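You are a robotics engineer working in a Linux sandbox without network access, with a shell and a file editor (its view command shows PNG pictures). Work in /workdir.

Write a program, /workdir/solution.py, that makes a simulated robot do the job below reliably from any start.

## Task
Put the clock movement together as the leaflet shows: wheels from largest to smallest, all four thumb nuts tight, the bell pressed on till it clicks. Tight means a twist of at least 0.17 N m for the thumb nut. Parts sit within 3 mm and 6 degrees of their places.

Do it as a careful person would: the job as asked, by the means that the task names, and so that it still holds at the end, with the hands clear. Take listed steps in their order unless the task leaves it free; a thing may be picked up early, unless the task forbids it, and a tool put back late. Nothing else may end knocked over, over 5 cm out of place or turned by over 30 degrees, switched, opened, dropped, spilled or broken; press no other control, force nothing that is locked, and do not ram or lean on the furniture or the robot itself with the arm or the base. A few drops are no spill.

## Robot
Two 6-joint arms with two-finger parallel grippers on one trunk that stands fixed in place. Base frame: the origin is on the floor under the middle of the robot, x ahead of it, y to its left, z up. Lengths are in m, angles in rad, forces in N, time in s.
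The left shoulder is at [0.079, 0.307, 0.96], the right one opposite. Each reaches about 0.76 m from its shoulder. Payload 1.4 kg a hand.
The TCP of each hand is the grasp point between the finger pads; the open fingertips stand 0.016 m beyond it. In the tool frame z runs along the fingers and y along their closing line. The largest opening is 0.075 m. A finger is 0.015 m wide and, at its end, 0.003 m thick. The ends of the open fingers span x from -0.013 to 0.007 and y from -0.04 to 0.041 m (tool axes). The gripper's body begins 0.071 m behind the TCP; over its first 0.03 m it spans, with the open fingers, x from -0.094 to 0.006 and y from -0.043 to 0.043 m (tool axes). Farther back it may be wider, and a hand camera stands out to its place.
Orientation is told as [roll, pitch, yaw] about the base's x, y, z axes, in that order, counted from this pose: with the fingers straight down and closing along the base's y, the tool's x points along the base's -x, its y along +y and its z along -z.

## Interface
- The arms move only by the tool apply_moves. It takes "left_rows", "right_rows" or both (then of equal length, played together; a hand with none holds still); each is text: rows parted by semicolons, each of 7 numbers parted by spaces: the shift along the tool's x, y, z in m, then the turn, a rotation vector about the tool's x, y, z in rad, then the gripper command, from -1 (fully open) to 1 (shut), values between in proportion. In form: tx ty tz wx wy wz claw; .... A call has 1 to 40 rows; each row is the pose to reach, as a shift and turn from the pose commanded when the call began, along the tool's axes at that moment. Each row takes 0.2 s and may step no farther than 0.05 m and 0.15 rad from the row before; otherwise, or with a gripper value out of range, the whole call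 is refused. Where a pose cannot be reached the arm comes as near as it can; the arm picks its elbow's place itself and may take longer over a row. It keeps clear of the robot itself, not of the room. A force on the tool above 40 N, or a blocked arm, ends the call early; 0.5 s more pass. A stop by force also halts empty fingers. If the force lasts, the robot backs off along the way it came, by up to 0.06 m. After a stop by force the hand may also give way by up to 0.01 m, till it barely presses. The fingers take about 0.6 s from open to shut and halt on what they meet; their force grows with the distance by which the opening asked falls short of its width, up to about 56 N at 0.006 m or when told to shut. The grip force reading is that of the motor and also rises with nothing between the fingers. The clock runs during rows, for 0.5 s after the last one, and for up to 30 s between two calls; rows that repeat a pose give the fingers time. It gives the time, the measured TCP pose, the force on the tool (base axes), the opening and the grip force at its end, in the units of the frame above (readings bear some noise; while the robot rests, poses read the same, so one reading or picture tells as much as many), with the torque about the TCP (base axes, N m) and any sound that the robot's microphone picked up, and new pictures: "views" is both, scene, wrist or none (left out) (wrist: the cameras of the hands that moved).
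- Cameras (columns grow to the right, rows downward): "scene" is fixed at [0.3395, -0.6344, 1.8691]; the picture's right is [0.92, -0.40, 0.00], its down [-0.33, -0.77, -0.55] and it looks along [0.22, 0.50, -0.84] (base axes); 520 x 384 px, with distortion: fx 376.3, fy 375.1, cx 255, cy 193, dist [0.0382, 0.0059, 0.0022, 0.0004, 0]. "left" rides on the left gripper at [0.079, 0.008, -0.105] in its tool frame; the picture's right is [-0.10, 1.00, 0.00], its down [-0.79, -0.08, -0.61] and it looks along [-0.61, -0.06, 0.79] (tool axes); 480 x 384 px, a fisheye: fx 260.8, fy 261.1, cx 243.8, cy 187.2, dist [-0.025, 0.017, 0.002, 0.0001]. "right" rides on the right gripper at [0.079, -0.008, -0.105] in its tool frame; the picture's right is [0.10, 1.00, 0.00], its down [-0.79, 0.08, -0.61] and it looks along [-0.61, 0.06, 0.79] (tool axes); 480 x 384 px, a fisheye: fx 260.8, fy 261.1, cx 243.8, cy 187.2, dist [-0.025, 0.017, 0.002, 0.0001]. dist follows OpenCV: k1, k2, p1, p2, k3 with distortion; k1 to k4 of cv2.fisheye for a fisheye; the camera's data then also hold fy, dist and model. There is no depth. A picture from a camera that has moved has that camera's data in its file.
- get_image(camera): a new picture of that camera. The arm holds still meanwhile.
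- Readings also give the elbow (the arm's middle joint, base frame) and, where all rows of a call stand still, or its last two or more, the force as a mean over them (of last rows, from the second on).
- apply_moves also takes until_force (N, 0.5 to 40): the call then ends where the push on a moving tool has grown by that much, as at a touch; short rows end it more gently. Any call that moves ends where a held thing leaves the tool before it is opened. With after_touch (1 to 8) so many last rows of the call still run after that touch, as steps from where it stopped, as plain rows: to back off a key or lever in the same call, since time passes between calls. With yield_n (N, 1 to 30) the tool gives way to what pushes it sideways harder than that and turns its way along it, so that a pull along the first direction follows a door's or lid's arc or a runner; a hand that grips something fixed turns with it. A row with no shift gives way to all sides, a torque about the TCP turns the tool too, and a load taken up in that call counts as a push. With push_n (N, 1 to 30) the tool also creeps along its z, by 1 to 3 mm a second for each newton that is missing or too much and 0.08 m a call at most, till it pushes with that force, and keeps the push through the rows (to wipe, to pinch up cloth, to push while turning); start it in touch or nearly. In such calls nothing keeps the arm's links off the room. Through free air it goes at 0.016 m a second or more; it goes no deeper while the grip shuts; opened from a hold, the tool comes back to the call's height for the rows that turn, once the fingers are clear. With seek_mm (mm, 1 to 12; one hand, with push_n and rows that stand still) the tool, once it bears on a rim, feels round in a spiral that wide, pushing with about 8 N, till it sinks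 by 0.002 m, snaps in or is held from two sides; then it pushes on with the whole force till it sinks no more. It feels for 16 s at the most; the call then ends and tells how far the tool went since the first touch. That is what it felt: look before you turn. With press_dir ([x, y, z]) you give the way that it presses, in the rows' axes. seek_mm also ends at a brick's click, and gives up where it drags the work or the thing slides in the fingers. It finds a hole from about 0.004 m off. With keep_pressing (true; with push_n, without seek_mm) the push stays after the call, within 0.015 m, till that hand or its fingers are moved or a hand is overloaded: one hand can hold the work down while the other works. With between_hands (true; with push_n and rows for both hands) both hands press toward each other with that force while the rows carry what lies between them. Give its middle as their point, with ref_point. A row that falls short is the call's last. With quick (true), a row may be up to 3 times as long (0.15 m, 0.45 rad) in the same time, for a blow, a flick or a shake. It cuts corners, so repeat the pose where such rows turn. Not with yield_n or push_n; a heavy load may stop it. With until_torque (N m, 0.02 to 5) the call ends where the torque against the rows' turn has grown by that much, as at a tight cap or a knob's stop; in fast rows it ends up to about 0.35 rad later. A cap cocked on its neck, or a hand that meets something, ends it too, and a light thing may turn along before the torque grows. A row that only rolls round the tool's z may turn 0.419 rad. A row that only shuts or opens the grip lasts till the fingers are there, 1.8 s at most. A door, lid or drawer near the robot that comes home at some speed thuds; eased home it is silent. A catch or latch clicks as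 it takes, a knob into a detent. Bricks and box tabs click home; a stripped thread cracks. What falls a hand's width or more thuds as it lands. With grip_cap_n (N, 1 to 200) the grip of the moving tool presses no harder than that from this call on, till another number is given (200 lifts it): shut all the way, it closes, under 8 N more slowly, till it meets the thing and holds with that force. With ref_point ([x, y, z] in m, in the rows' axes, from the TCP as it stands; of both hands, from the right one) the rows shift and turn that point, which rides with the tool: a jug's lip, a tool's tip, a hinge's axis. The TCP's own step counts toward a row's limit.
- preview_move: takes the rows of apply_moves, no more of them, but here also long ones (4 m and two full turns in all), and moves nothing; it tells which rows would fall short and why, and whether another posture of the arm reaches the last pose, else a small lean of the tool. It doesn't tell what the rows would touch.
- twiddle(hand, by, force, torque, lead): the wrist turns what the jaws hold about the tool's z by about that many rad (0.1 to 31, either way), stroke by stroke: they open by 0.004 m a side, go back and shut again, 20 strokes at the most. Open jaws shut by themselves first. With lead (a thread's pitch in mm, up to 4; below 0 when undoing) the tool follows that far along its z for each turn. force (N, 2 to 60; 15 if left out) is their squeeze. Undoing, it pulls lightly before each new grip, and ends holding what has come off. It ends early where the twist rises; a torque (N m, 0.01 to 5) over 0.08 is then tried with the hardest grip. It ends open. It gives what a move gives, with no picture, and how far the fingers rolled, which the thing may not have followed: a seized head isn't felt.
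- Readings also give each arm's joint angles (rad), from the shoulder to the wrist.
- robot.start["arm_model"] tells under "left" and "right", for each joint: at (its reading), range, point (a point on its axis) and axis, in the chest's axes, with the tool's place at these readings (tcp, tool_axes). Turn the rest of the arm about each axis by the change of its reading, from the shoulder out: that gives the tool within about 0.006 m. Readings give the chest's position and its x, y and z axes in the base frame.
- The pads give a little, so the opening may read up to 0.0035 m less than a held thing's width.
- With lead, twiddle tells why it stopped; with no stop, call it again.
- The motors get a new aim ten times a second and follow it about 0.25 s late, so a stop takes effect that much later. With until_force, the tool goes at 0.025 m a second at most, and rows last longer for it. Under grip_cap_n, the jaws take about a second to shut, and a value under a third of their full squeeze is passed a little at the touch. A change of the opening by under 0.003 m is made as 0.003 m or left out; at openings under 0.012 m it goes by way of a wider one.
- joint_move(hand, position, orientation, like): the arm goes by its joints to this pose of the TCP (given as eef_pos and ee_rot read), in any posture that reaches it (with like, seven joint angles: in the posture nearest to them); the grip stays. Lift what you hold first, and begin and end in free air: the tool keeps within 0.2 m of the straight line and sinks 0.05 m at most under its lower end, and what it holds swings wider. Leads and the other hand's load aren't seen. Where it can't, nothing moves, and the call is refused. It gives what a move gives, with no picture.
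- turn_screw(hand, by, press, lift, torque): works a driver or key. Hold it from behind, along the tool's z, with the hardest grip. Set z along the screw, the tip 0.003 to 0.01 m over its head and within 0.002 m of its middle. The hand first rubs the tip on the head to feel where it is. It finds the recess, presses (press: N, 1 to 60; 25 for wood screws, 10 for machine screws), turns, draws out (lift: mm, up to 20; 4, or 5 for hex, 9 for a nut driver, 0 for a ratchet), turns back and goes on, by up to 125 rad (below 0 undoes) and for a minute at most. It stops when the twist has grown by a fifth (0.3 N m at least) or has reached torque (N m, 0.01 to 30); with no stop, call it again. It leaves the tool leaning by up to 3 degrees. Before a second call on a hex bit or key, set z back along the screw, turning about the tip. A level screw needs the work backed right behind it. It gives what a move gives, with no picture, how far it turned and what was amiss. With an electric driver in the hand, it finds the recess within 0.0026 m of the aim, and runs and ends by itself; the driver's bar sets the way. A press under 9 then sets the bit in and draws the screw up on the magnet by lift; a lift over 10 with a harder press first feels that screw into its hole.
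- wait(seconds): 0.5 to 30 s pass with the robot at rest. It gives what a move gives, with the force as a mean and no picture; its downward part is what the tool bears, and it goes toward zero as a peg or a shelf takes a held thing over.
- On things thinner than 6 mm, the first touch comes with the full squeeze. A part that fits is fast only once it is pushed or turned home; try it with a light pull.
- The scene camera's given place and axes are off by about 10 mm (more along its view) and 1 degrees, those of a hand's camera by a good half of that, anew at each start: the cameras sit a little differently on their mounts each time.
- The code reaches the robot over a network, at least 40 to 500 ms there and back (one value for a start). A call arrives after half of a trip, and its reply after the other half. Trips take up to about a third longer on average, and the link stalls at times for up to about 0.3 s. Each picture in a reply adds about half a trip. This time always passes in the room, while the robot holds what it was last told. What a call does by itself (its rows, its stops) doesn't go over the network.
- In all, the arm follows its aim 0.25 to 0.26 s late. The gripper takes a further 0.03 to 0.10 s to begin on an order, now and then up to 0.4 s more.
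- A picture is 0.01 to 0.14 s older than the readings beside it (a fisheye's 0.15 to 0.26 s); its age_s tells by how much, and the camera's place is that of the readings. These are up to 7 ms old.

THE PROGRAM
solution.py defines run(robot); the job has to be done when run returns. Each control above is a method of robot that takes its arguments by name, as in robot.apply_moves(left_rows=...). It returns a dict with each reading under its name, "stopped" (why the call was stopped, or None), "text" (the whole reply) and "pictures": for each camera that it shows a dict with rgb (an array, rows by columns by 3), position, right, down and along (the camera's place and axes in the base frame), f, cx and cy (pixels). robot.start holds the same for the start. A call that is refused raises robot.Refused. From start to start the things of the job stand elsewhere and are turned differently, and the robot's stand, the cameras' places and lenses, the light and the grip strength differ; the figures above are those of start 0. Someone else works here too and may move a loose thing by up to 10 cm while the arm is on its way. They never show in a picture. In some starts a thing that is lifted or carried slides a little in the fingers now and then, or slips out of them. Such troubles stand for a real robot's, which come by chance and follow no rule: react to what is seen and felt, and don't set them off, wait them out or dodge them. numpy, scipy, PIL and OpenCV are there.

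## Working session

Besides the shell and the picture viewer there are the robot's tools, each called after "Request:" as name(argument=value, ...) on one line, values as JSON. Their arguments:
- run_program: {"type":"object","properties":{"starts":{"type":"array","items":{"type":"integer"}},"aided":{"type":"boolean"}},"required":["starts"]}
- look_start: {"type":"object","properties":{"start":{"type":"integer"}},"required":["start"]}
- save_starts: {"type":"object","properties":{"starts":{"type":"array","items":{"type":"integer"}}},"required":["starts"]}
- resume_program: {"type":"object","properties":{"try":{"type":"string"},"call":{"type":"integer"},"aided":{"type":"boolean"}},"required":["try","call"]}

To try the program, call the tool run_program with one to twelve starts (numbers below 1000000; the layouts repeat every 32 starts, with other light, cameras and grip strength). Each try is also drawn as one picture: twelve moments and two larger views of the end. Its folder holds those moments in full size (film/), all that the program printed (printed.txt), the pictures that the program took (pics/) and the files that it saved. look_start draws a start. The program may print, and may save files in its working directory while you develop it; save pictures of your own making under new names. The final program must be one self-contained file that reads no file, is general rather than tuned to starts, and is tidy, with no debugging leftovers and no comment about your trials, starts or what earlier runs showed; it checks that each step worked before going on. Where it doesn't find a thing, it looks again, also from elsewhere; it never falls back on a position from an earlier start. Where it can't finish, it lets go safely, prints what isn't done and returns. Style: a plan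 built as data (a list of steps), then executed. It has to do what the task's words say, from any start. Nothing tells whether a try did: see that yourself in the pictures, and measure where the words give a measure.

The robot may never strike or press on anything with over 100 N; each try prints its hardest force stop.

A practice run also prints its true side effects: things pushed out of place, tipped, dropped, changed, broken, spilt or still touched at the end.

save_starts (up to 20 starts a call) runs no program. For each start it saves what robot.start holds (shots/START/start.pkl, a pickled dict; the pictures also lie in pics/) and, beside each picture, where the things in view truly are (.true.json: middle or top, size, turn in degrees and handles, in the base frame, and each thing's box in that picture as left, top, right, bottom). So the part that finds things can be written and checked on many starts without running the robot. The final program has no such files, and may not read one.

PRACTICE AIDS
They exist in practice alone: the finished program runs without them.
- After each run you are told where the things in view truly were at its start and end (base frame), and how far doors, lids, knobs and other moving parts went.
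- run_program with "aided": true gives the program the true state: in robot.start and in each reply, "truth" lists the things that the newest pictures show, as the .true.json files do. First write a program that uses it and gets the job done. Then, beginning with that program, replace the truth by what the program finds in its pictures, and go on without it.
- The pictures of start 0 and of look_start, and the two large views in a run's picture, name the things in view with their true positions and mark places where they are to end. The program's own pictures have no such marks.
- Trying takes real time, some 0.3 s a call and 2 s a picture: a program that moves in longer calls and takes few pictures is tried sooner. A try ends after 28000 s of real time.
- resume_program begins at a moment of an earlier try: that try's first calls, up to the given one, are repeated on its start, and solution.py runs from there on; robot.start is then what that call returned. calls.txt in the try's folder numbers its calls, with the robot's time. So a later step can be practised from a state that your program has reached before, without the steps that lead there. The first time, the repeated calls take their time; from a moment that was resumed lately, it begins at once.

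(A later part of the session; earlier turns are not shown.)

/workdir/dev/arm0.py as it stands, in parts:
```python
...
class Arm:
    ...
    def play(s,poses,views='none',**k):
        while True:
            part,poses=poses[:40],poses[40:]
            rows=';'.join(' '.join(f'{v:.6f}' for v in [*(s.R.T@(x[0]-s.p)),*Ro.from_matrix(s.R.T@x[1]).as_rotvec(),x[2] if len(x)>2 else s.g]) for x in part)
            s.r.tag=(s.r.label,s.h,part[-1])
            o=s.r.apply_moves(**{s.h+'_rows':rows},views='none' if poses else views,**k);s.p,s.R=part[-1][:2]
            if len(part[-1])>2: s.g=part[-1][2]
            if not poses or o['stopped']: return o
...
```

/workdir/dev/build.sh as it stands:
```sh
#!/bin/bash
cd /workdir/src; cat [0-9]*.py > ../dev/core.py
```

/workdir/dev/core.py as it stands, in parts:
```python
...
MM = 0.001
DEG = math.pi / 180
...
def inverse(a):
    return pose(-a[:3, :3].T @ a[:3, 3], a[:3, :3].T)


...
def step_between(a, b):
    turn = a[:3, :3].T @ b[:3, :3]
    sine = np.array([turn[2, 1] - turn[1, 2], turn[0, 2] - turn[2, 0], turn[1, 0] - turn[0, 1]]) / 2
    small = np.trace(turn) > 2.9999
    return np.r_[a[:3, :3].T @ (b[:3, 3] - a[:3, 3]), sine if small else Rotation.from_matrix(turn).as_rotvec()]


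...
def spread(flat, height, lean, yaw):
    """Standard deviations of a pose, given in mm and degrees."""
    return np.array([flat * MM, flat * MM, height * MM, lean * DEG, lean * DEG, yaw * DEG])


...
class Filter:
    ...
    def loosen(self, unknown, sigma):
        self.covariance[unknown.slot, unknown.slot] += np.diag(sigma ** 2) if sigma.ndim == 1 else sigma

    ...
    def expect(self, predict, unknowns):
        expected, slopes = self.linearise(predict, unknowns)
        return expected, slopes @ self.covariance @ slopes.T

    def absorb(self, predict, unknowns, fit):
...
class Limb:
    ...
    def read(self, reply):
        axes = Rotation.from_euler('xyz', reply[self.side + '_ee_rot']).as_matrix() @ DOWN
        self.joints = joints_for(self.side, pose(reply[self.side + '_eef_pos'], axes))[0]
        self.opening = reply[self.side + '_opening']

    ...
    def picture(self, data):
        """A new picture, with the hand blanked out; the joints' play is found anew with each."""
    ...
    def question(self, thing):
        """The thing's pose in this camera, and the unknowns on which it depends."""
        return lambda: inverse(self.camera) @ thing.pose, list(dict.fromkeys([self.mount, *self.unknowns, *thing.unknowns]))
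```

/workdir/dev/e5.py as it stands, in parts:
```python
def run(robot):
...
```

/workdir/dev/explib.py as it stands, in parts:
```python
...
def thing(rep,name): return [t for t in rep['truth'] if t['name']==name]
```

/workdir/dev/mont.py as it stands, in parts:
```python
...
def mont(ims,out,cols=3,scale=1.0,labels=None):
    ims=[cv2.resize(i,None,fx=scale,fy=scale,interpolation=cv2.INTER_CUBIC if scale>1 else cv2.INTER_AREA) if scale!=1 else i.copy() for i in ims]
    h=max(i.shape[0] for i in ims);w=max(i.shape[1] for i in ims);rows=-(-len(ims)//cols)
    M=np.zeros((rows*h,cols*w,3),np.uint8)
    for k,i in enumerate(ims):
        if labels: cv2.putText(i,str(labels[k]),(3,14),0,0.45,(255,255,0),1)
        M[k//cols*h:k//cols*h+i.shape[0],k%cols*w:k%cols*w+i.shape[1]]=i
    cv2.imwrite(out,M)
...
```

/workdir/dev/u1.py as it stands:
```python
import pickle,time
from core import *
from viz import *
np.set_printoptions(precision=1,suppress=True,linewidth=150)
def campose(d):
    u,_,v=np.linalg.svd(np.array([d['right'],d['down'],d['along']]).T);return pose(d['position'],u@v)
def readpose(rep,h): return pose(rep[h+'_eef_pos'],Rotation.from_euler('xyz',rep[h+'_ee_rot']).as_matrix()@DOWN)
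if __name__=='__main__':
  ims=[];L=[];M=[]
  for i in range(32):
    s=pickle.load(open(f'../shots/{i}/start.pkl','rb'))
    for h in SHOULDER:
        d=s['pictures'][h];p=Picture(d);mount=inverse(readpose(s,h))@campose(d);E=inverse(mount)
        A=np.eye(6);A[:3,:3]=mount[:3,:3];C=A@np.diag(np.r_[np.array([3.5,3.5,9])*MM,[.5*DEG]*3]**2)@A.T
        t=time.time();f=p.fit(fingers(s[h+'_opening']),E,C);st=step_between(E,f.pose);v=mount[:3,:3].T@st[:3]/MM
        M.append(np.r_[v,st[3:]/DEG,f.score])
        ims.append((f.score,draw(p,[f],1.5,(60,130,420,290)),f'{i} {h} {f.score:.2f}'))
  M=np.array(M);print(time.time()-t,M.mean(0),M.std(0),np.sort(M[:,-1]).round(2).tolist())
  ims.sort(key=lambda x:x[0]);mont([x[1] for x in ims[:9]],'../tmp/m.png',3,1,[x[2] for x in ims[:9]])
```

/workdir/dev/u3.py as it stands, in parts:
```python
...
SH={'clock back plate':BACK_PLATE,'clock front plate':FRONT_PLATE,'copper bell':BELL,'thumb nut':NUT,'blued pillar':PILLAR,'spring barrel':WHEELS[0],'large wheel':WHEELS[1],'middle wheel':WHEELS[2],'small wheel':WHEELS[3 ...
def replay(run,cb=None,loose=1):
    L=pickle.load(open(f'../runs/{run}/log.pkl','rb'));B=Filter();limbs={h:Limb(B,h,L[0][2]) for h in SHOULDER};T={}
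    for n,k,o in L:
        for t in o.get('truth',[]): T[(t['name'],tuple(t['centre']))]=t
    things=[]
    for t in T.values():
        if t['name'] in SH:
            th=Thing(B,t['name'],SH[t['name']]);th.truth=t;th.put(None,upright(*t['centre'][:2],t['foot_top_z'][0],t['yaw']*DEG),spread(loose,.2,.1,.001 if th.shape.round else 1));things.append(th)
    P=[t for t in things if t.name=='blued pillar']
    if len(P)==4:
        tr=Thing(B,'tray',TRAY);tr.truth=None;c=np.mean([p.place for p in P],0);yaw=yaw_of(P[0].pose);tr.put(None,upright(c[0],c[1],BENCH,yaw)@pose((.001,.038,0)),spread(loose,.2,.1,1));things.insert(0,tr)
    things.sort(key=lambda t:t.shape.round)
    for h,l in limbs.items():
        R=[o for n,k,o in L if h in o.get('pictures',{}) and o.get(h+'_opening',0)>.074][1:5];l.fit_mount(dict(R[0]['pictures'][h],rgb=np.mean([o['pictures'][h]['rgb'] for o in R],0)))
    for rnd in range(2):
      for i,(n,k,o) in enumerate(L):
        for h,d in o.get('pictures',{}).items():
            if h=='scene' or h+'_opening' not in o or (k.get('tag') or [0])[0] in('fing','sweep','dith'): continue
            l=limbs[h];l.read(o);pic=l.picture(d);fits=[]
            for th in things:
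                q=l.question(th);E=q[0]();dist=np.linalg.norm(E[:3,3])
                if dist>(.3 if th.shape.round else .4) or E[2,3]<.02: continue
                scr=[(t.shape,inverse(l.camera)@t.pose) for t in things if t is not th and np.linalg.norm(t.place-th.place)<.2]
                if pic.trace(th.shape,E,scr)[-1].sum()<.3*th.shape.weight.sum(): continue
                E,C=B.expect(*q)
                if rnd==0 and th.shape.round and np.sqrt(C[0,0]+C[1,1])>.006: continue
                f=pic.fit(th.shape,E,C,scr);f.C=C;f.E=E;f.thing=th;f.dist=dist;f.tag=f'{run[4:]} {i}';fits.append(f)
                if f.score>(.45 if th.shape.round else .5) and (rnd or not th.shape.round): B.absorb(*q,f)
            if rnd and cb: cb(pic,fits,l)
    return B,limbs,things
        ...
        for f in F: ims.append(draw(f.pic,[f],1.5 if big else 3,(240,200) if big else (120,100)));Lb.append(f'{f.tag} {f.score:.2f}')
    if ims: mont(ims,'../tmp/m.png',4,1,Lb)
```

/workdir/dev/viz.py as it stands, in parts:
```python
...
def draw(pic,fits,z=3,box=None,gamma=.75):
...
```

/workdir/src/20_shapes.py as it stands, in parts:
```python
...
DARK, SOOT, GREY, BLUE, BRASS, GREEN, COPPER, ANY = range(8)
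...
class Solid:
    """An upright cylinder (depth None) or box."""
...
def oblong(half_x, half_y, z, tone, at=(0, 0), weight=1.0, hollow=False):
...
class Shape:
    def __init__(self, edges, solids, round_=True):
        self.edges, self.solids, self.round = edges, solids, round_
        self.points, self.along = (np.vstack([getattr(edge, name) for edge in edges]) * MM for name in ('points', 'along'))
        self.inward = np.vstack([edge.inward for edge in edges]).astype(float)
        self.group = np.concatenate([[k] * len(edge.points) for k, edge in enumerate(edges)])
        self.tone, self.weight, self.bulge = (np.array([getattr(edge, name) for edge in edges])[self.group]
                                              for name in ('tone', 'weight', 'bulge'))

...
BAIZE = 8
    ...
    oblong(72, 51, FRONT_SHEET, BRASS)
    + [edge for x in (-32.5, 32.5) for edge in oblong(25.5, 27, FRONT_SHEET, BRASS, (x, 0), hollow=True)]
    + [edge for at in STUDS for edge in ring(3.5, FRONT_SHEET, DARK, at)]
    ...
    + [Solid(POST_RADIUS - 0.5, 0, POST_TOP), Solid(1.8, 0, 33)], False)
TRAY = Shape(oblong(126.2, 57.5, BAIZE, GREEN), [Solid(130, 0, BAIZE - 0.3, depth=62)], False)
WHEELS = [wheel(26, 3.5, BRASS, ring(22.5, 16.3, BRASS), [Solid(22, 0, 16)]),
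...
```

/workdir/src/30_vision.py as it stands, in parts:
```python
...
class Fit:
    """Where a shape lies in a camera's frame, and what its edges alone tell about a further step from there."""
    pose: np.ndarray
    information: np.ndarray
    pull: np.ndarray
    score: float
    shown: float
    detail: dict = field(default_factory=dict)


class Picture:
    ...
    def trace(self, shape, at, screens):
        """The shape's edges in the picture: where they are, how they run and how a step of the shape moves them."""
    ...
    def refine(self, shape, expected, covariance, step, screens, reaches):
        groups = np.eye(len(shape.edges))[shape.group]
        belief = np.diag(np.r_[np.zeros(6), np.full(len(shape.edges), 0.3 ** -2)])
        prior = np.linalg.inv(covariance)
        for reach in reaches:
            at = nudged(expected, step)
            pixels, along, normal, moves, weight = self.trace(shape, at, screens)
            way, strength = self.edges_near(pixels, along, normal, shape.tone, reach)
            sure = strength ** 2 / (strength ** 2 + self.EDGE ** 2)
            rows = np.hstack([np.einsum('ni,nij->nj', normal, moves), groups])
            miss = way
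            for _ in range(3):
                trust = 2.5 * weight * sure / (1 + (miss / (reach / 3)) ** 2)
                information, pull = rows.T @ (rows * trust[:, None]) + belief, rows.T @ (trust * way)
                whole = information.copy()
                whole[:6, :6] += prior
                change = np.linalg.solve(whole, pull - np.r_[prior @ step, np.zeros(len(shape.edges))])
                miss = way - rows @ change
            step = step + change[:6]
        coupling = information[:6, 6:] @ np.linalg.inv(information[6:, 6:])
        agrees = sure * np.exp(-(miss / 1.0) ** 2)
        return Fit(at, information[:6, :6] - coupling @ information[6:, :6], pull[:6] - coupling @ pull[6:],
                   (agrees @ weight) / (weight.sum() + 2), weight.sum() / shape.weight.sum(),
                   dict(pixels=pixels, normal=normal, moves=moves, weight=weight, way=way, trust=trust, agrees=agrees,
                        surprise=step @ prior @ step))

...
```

View /workdir/tmp/m.png

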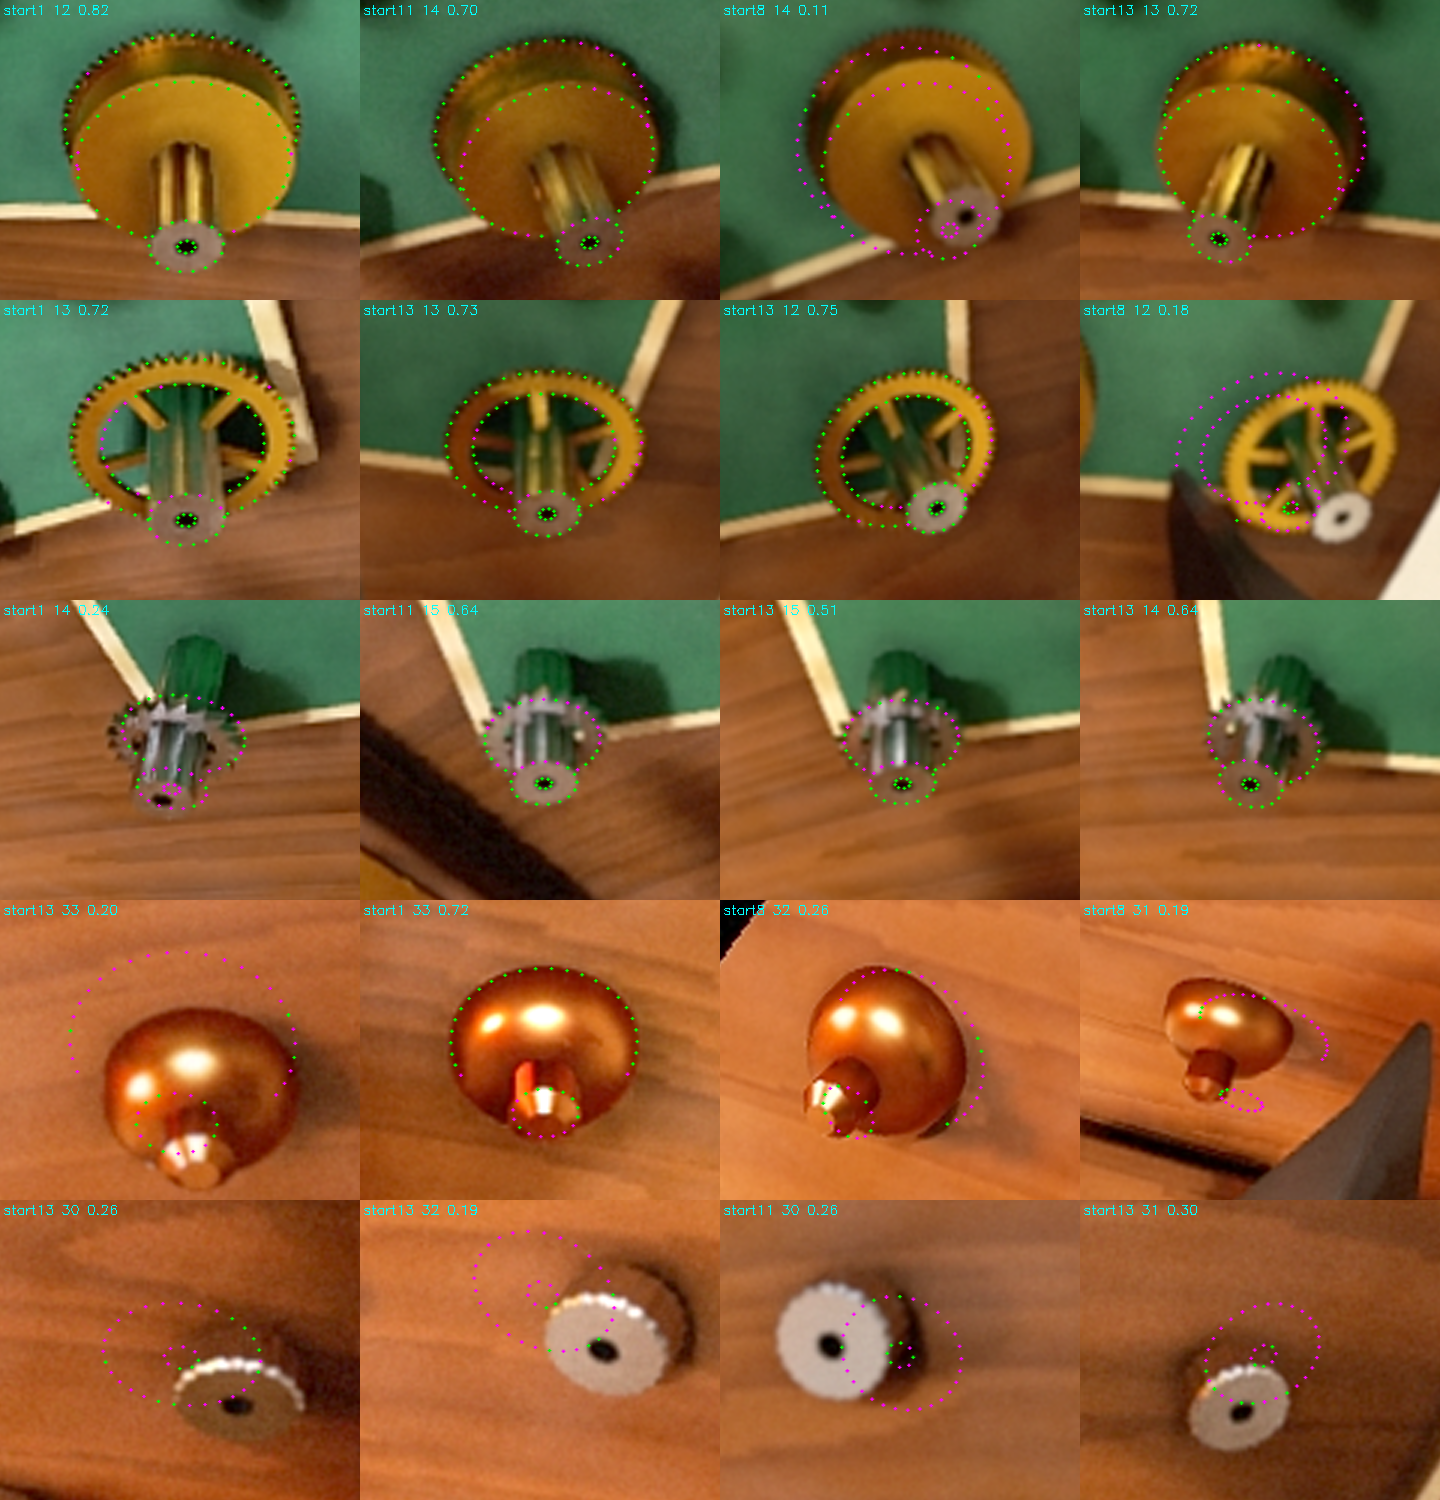

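```bash
cd /workdir/dev; sed -i 's/            if rnd and cb: cb(pic,fits,l)/            if cb and (rnd or every): cb(pic,fits,l)/; s/def replay(run,cb=None,loose=1):/def replay(run,cb=None,loose=1,every=False):/' u3.py; cat > u5.py <<'E'
from u3 import *
ims=[];Lb=[]
def cb(pic,fits,l):
    if l.side!=sys.argv[2] or len(ims)>=12 or not fits: return
    F=[f for f in fits if not f.thing.shape.round]
    print(fits[0].tag,[(f.thing.name[:10],round(f.score,2),round(f.shown,2),round(f.detail['surprise'])) for f in F],l.offsets.value/DEG,step_between(np.eye(4),l.play.value)[:3]/MM)
    ims.append(draw(pic,fits,1,(0,0,480,260)));Lb.append(fits[0].tag)
replay(sys.argv[1],cb,every=True);mont(ims,'../tmp/m.png',3,1,Lb)
E
python3 u5.py 007_start13 right | sed 's/np.float64//g'
```

```text
start13 22 [('clock back', (0.66), (0.19), 3)] [ 0.41 -0.54 -0.8  -2.63 -1.02 -3.07] [-0.06 -0.02  0.  ]
start13 23 [('tray', (0.57), (0.95), 10), ('clock back', (0.24), (0.41), 3)] [ 1.05  1.07  0.06 -4.65 -0.49 -3.42] [ 0.35  0.46 -0.  ]
start13 24 [('clock back', (0.41), (0.98), 8), ('clock fron', (0.44), (0.98), 21)] [ 1.05  1.07  0.06 -4.65 -0.49 -3.42] [0. 0. 0.]
start13 25 [('clock back', (0.4), (0.94), 10), ('clock fron', (0.4), (0.98), 39)] [ 1.05  1.07  0.06 -4.65 -0.49 -3.42] [0. 0. 0.]
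start13 26 [('clock back', (0.43), (0.98), 10), ('clock fron', (0.43), (0.97), 26)] [ 1.05  1.07  0.06 -4.65 -0.49 -3.42] [0. 0. 0.]
start13 27 [('tray', (0.67), (0.59), 5), ('clock back', (0.19), (0.62), 5)] [ 1.09  1.9  -1.57 -3.8  -0.54 -3.62] [-0.62  0.06 -0.13]
start13 28 [('clock fron', (0.27), (0.7), 12)] [ 1.09  1.9  -1.57 -3.8  -0.54 -3.62] [0. 0. 0.]
start13 29 [('clock fron', (0.24), (0.68), 5)] [ 1.09  1.9  -1.57 -3.8  -0.54 -3.62] [0. 0. 0.]
start13 30 [('clock fron', (0.22), (0.97), 6)] [ 1.09  1.9  -1.57 -3.8  -0.54 -3.62] [0. 0. 0.]
start13 31 [('clock fron', (0.44), (0.84), 31)] [ 1.09  1.9  -1.57 -3.8  -0.54 -3.62] [0. 0. 0.]
start13 32 [('clock fron', (0.35), (0.64), 11)] [ 1.09  1.9  -1.57 -3.8  -0.54 -3.62] [0. 0. 0.]
start13 33 [] [ 1.09  1.9  -1.57 -3.8  -0.54 -3.62] [0. 0. 0.]
```

View /workdir/tmp/m.png

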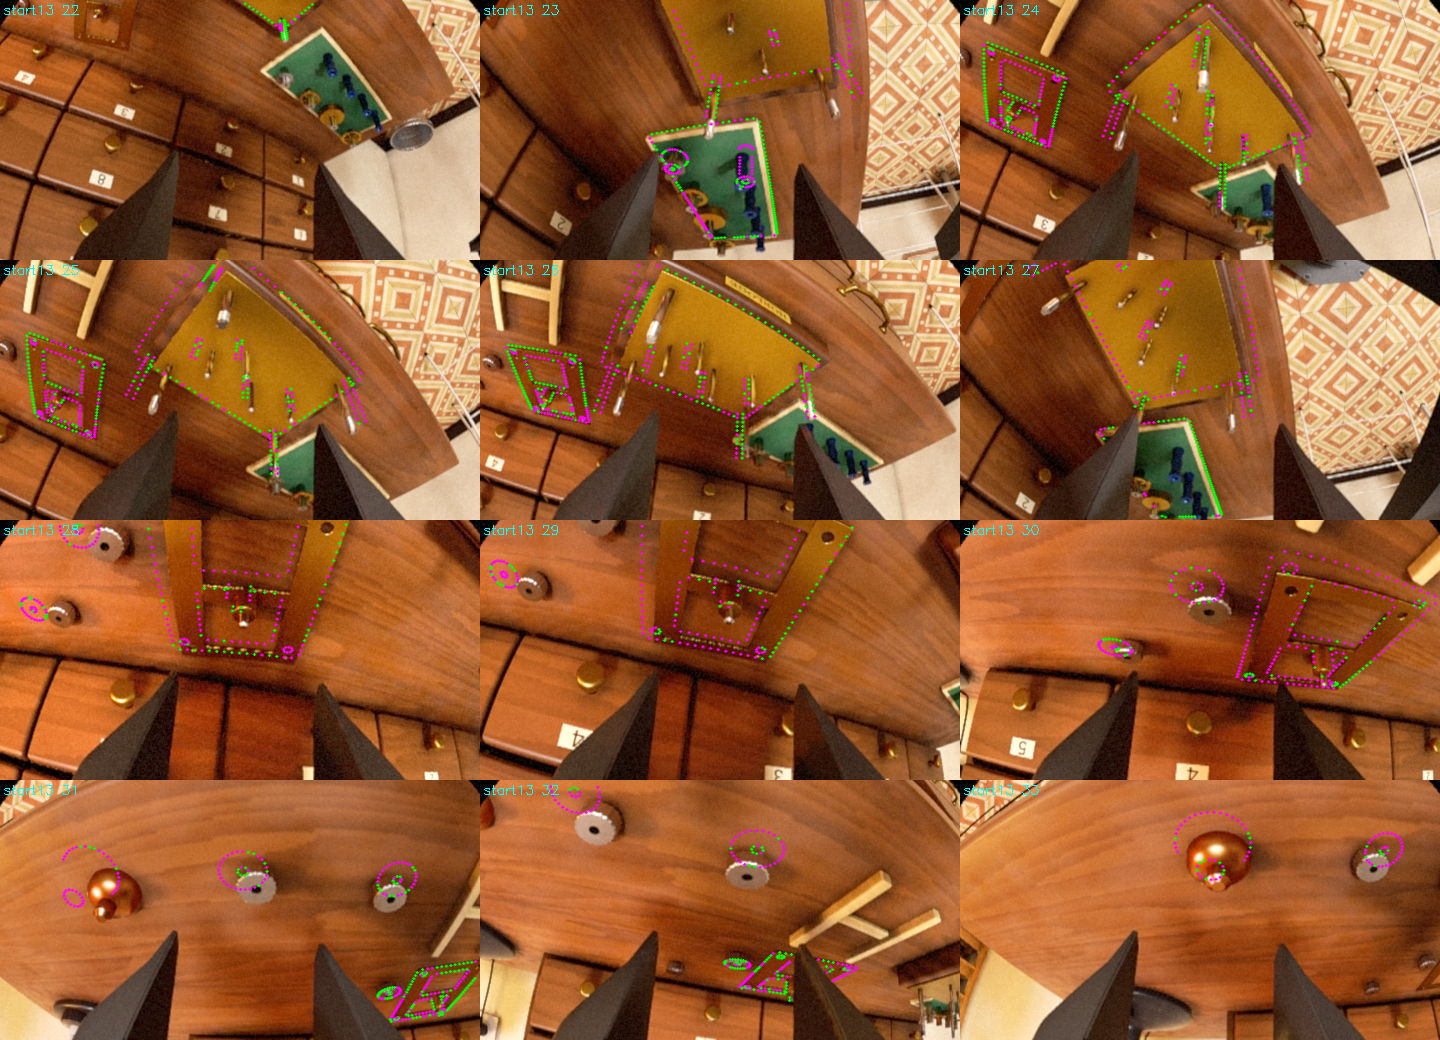

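```bash
cd /workdir/src; cat > 45_sight.py <<'E'
class Look:
    """One picture of one hand, used to update what is known."""

    def __init__(self, limb, data, things):
        self.limb, self.belief, self.things = limb, limb.belief, things
        self.picture = limb.picture(data)
        self.fits = {}

    def screens(self, thing):
        """The other things that may stand between the camera and this one."""
        camera, far = self.limb.camera, np.linalg.norm(thing.place - self.limb.camera[:3, 3])
        return [(other.shape, inverse(camera) @ other.pose) for other in self.things
                if other is not thing and other.known and np.linalg.norm(other.place - camera[:3, 3]) < far + 0.1
                and np.linalg.norm(other.place - thing.place) < 0.25]

    def shown(self, thing):
        at = inverse(self.limb.camera) @ thing.pose
        if not thing.known or at[2, 3] < 0.02 or np.linalg.norm(at[:3, 3]) > (0.33 if thing.shape.round else 0.42):
            return 0
        return self.picture.trace(thing.shape, at, self.screens(thing))[-1].sum() / thing.shape.weight.sum()

    def try_fit(self, thing, doubt=None):
        expected, covariance = self.belief.expect(*self.limb.question(thing))
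        if doubt is not None:
            covariance = covariance + np.diag(doubt ** 2)
        fit = self.picture.fit(thing.shape, expected, covariance, self.screens(thing))
        vague = math.sqrt(covariance[0, 0] + covariance[1, 1]) > 4 * MM
        fit.good = fit.score > thing.shape.needs + 0.07 * vague and fit.shown > (0.5 if vague else 0.25)
        return fit

    def see(self, thing, doubt=None):
        """Finds the thing where it is expected or, failing that, within the doubt; tells whether it did."""
        if self.shown(thing) < 0.25:
            return False
        fit = self.try_fit(thing)
        if doubt is not None and fit.score < thing.shape.needs + 0.15:
            other = self.try_fit(thing, doubt)
            if other.good and other.score > fit.score + 0.06:
                fit = other
                self.belief.loosen(thing.local, doubt)
                if not thing.shape.round:
                    self.belief.loosen(self.limb.offsets, np.full(6, 0.5 * DEG))
        self.fits[thing] = fit
        if fit.good:
            self.belief.absorb(*self.limb.question(thing), fit)
        return fit.good


E
python3 - <<'E'
s=open('20_shapes.py').read()
s=s.replace("""    def __init__(self, edges, solids, round_=True):
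        self.edges, self.solids, self.round = edges, solids, round_""","""    def __init__(self, edges, solids, round_=True, needs=0.47):
        self.edges, self.solids, self.round, self.needs = edges, solids, round_, needs""")
s=s.replace("oblong(126.2, 57.5, BAIZE, GREEN), [Solid(130, 0, BAIZE - 0.3, depth=62)], False)","oblong(126.1, 57, BAIZE, GREEN), [Solid(130, 0, BAIZE - 0.3, depth=62)], False, 0.6)")
s=s.replace("oblong(25.5, 27, FRONT","oblong(25.5, 27.5, FRONT")
open('20_shapes.py','w').write(s)
s=open('30_vision.py').read();s=s.replace("    detail: dict = field(default_factory=dict)\n","    detail: dict = field(default_factory=dict)\n    good: bool = False\n");open('30_vision.py','w').write(s)
s=open('../dev/u3.py').read()
a=s.index("            l=limbs[h];l.read(o)");b=s.index("            if cb and")
s=s[:a]+"""            l=limbs[h];l.read(o);lk=Look(l,d,things);pic=lk.picture;fits=[]
            for th in sorted(things,key=lambda t:(t.shape.round,-lk.shown(t))):
                E,C=B.expect(*l.question(th));lk.see(th,None if th.shape.round else spread(6,3,1.5,3))
                if th in lk.fits: f=lk.fits[th];f.C=C;f.E=E;f.thing=th;f.dist=np.linalg.norm(E[:3,3]);f.tag=f'{run[4:]} {i}';fits.append(f)
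"""+s[b:]
open('../dev/u3.py','w').write(s)
E
cd ../dev; ./build.sh; python3 u3.py 'clock back plate' 'clock front plate' 'copper bell' 'thumb nut' | grep -v '^    [1-8] \[.*\(60.5\)' | grep -A12 'start\|plate\|nut\|bell' | grep -v '40.\] dr'
```

```text
007_start1 10 [array([ 0.35,  0.  , -0.55,  1.55,  0.43,  1.34]), array([-0.83,  0.65, -2.34,  5.02,  0.2 ,  0.9 ])]
007_start8 13 [array([ 1.05,  2.98, -4.98,  7.05,  0.68, -4.09]), array([ 0.77,  0.28, -0.72,  1.57,  3.07, -1.43])]
007_start11 13 [array([ 0.53,  0.46, -0.93,  1.75, -0.07, -1.18]), array([-1.19,  0.88, -1.22,  2.66, -0.66, -2.77])]
007_start13 12 [array([ 0.56,  0.  , -0.48,  1.47,  0.74,  0.98]), array([-0.33, -0.99,  0.31, -0.24, -1.62, -4.99])]
008_start31 10 [array([ 1.4 , -0.44,  0.48,  1.08,  2.93, -1.15]), array([-0.72, -0.86,  0.43,  0.89, -1.05, -1.67])]
tray 60 [0.73 0.82 0.86 0.91]
    0 [-0.  0.  8.] dr,dy,dz,dx [-0.43 -0.73 -0.6   0.64] agree 0.91
clock back plate 94 [0.58 0.63 0.66 0.69]
    0 [ 0.  0. 33.] dr,dy,dz,dx [-0.01  0.18 -0.32  0.05] agree 0.73
    5 [-37.3  -2.1  49.5] dr,dy,dz,dx [-0.16 -0.18  0.    0.1 ] agree 0.65
    6 [-4.7 11.4 49.5] dr,dy,dz,dx [-0.15 -0.16  0.   -0.06] agree 0.64
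    7 [18.8 -9.7 49.5] dr,dy,dz,dx [-0.11 -0.21  0.   -0.14] agree 0.61
    8 [40.4  7.2 49.5] dr,dy,dz,dx [-0.09 -0.15  0.   -0.18] agree 0.66
clock front plate 75 [0.33 0.49 0.6  0.67]
    0 [-0.  0.  3.] dr,dy,dz,dx [ 0.22  0.31  0.07 -0.01] agree 0.63
    1 [-32.5  -0.    3. ] dr,dy,dz,dx [-0.03 -0.56 -0.2   0.09] agree 0.56
    2 [32.5 -0.   3. ] dr,dy,dz,dx [ 0.03 -0.47  0.07  0.22] agree 0.46
    3 [62. 41.  3.] dr,dy,dz,dx [-0.21 -0.22  0.34 -0.44] agree 0.48
    4 [-62.  41.   3.] dr,dy,dz,dx [-0.34  0.13 -0.17  0.34] agree 0.66
    5 [-62. -41.   3.] dr,dy,dz,dx [-0.21  0.04  0.16  0.58] agree 0.56
    6 [ 62. -41.   3.] dr,dy,dz,dx [-0.17  0.05  0.27 -0.51] agree 0.39
    7 [ 0.   0.  13.5] dr,dy,dz,dx [ 0.12 -0.15  0.    0.15] agree 0.57
    8 [ 0.   0.  28.5] dr,dy,dz,dx [ 0.02 -0.14  0.    0.28] agree 0.63
small wheel 54 [0.46 0.6  0.67 0.7 ]
--
copper bell 16 [0.15 0.24 0.66 0.73]
    0 [0. 0. 1.] dr,dy,dz,dx [0.01 0.   0.09 0.  ] agree 0.77
    1 [-0. -0. 25.] dr,dy,dz,dx [0.32 0.   0.33 0.  ] agree 0.59
large wheel 24 [0.64 0.67 0.73 0.75]
    2 [-0.  -0.  19.3] dr,dy,dz,dx [ 0.46  0.   -0.08  0.  ] agree 0.66
    3 [-0.  -0.  19.3] dr,dy,dz,dx [0.29 0.   0.28 0.  ] agree 0.67
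middle wheel 38 [0.56 0.64 0.69 0.74]
    2 [-0.  -0.  22.7] dr,dy,dz,dx [-0.18  0.   -0.14  0.  ] agree 0.70
    3 [-0.  -0.  22.7] dr,dy,dz,dx [0.1 0.  0.1 0. ] agree 0.50
--
thumb nut 73 [0.19 0.28 0.5  0.64]
    0 [-0.  0. 14.] dr,dy,dz,dx [ 0.28  0.   -0.56  0.  ] agree 0.62
    1 [-0.  0. 14.] dr,dy,dz,dx [-0.05  0.   -0.06  0.  ] agree 0.78
```

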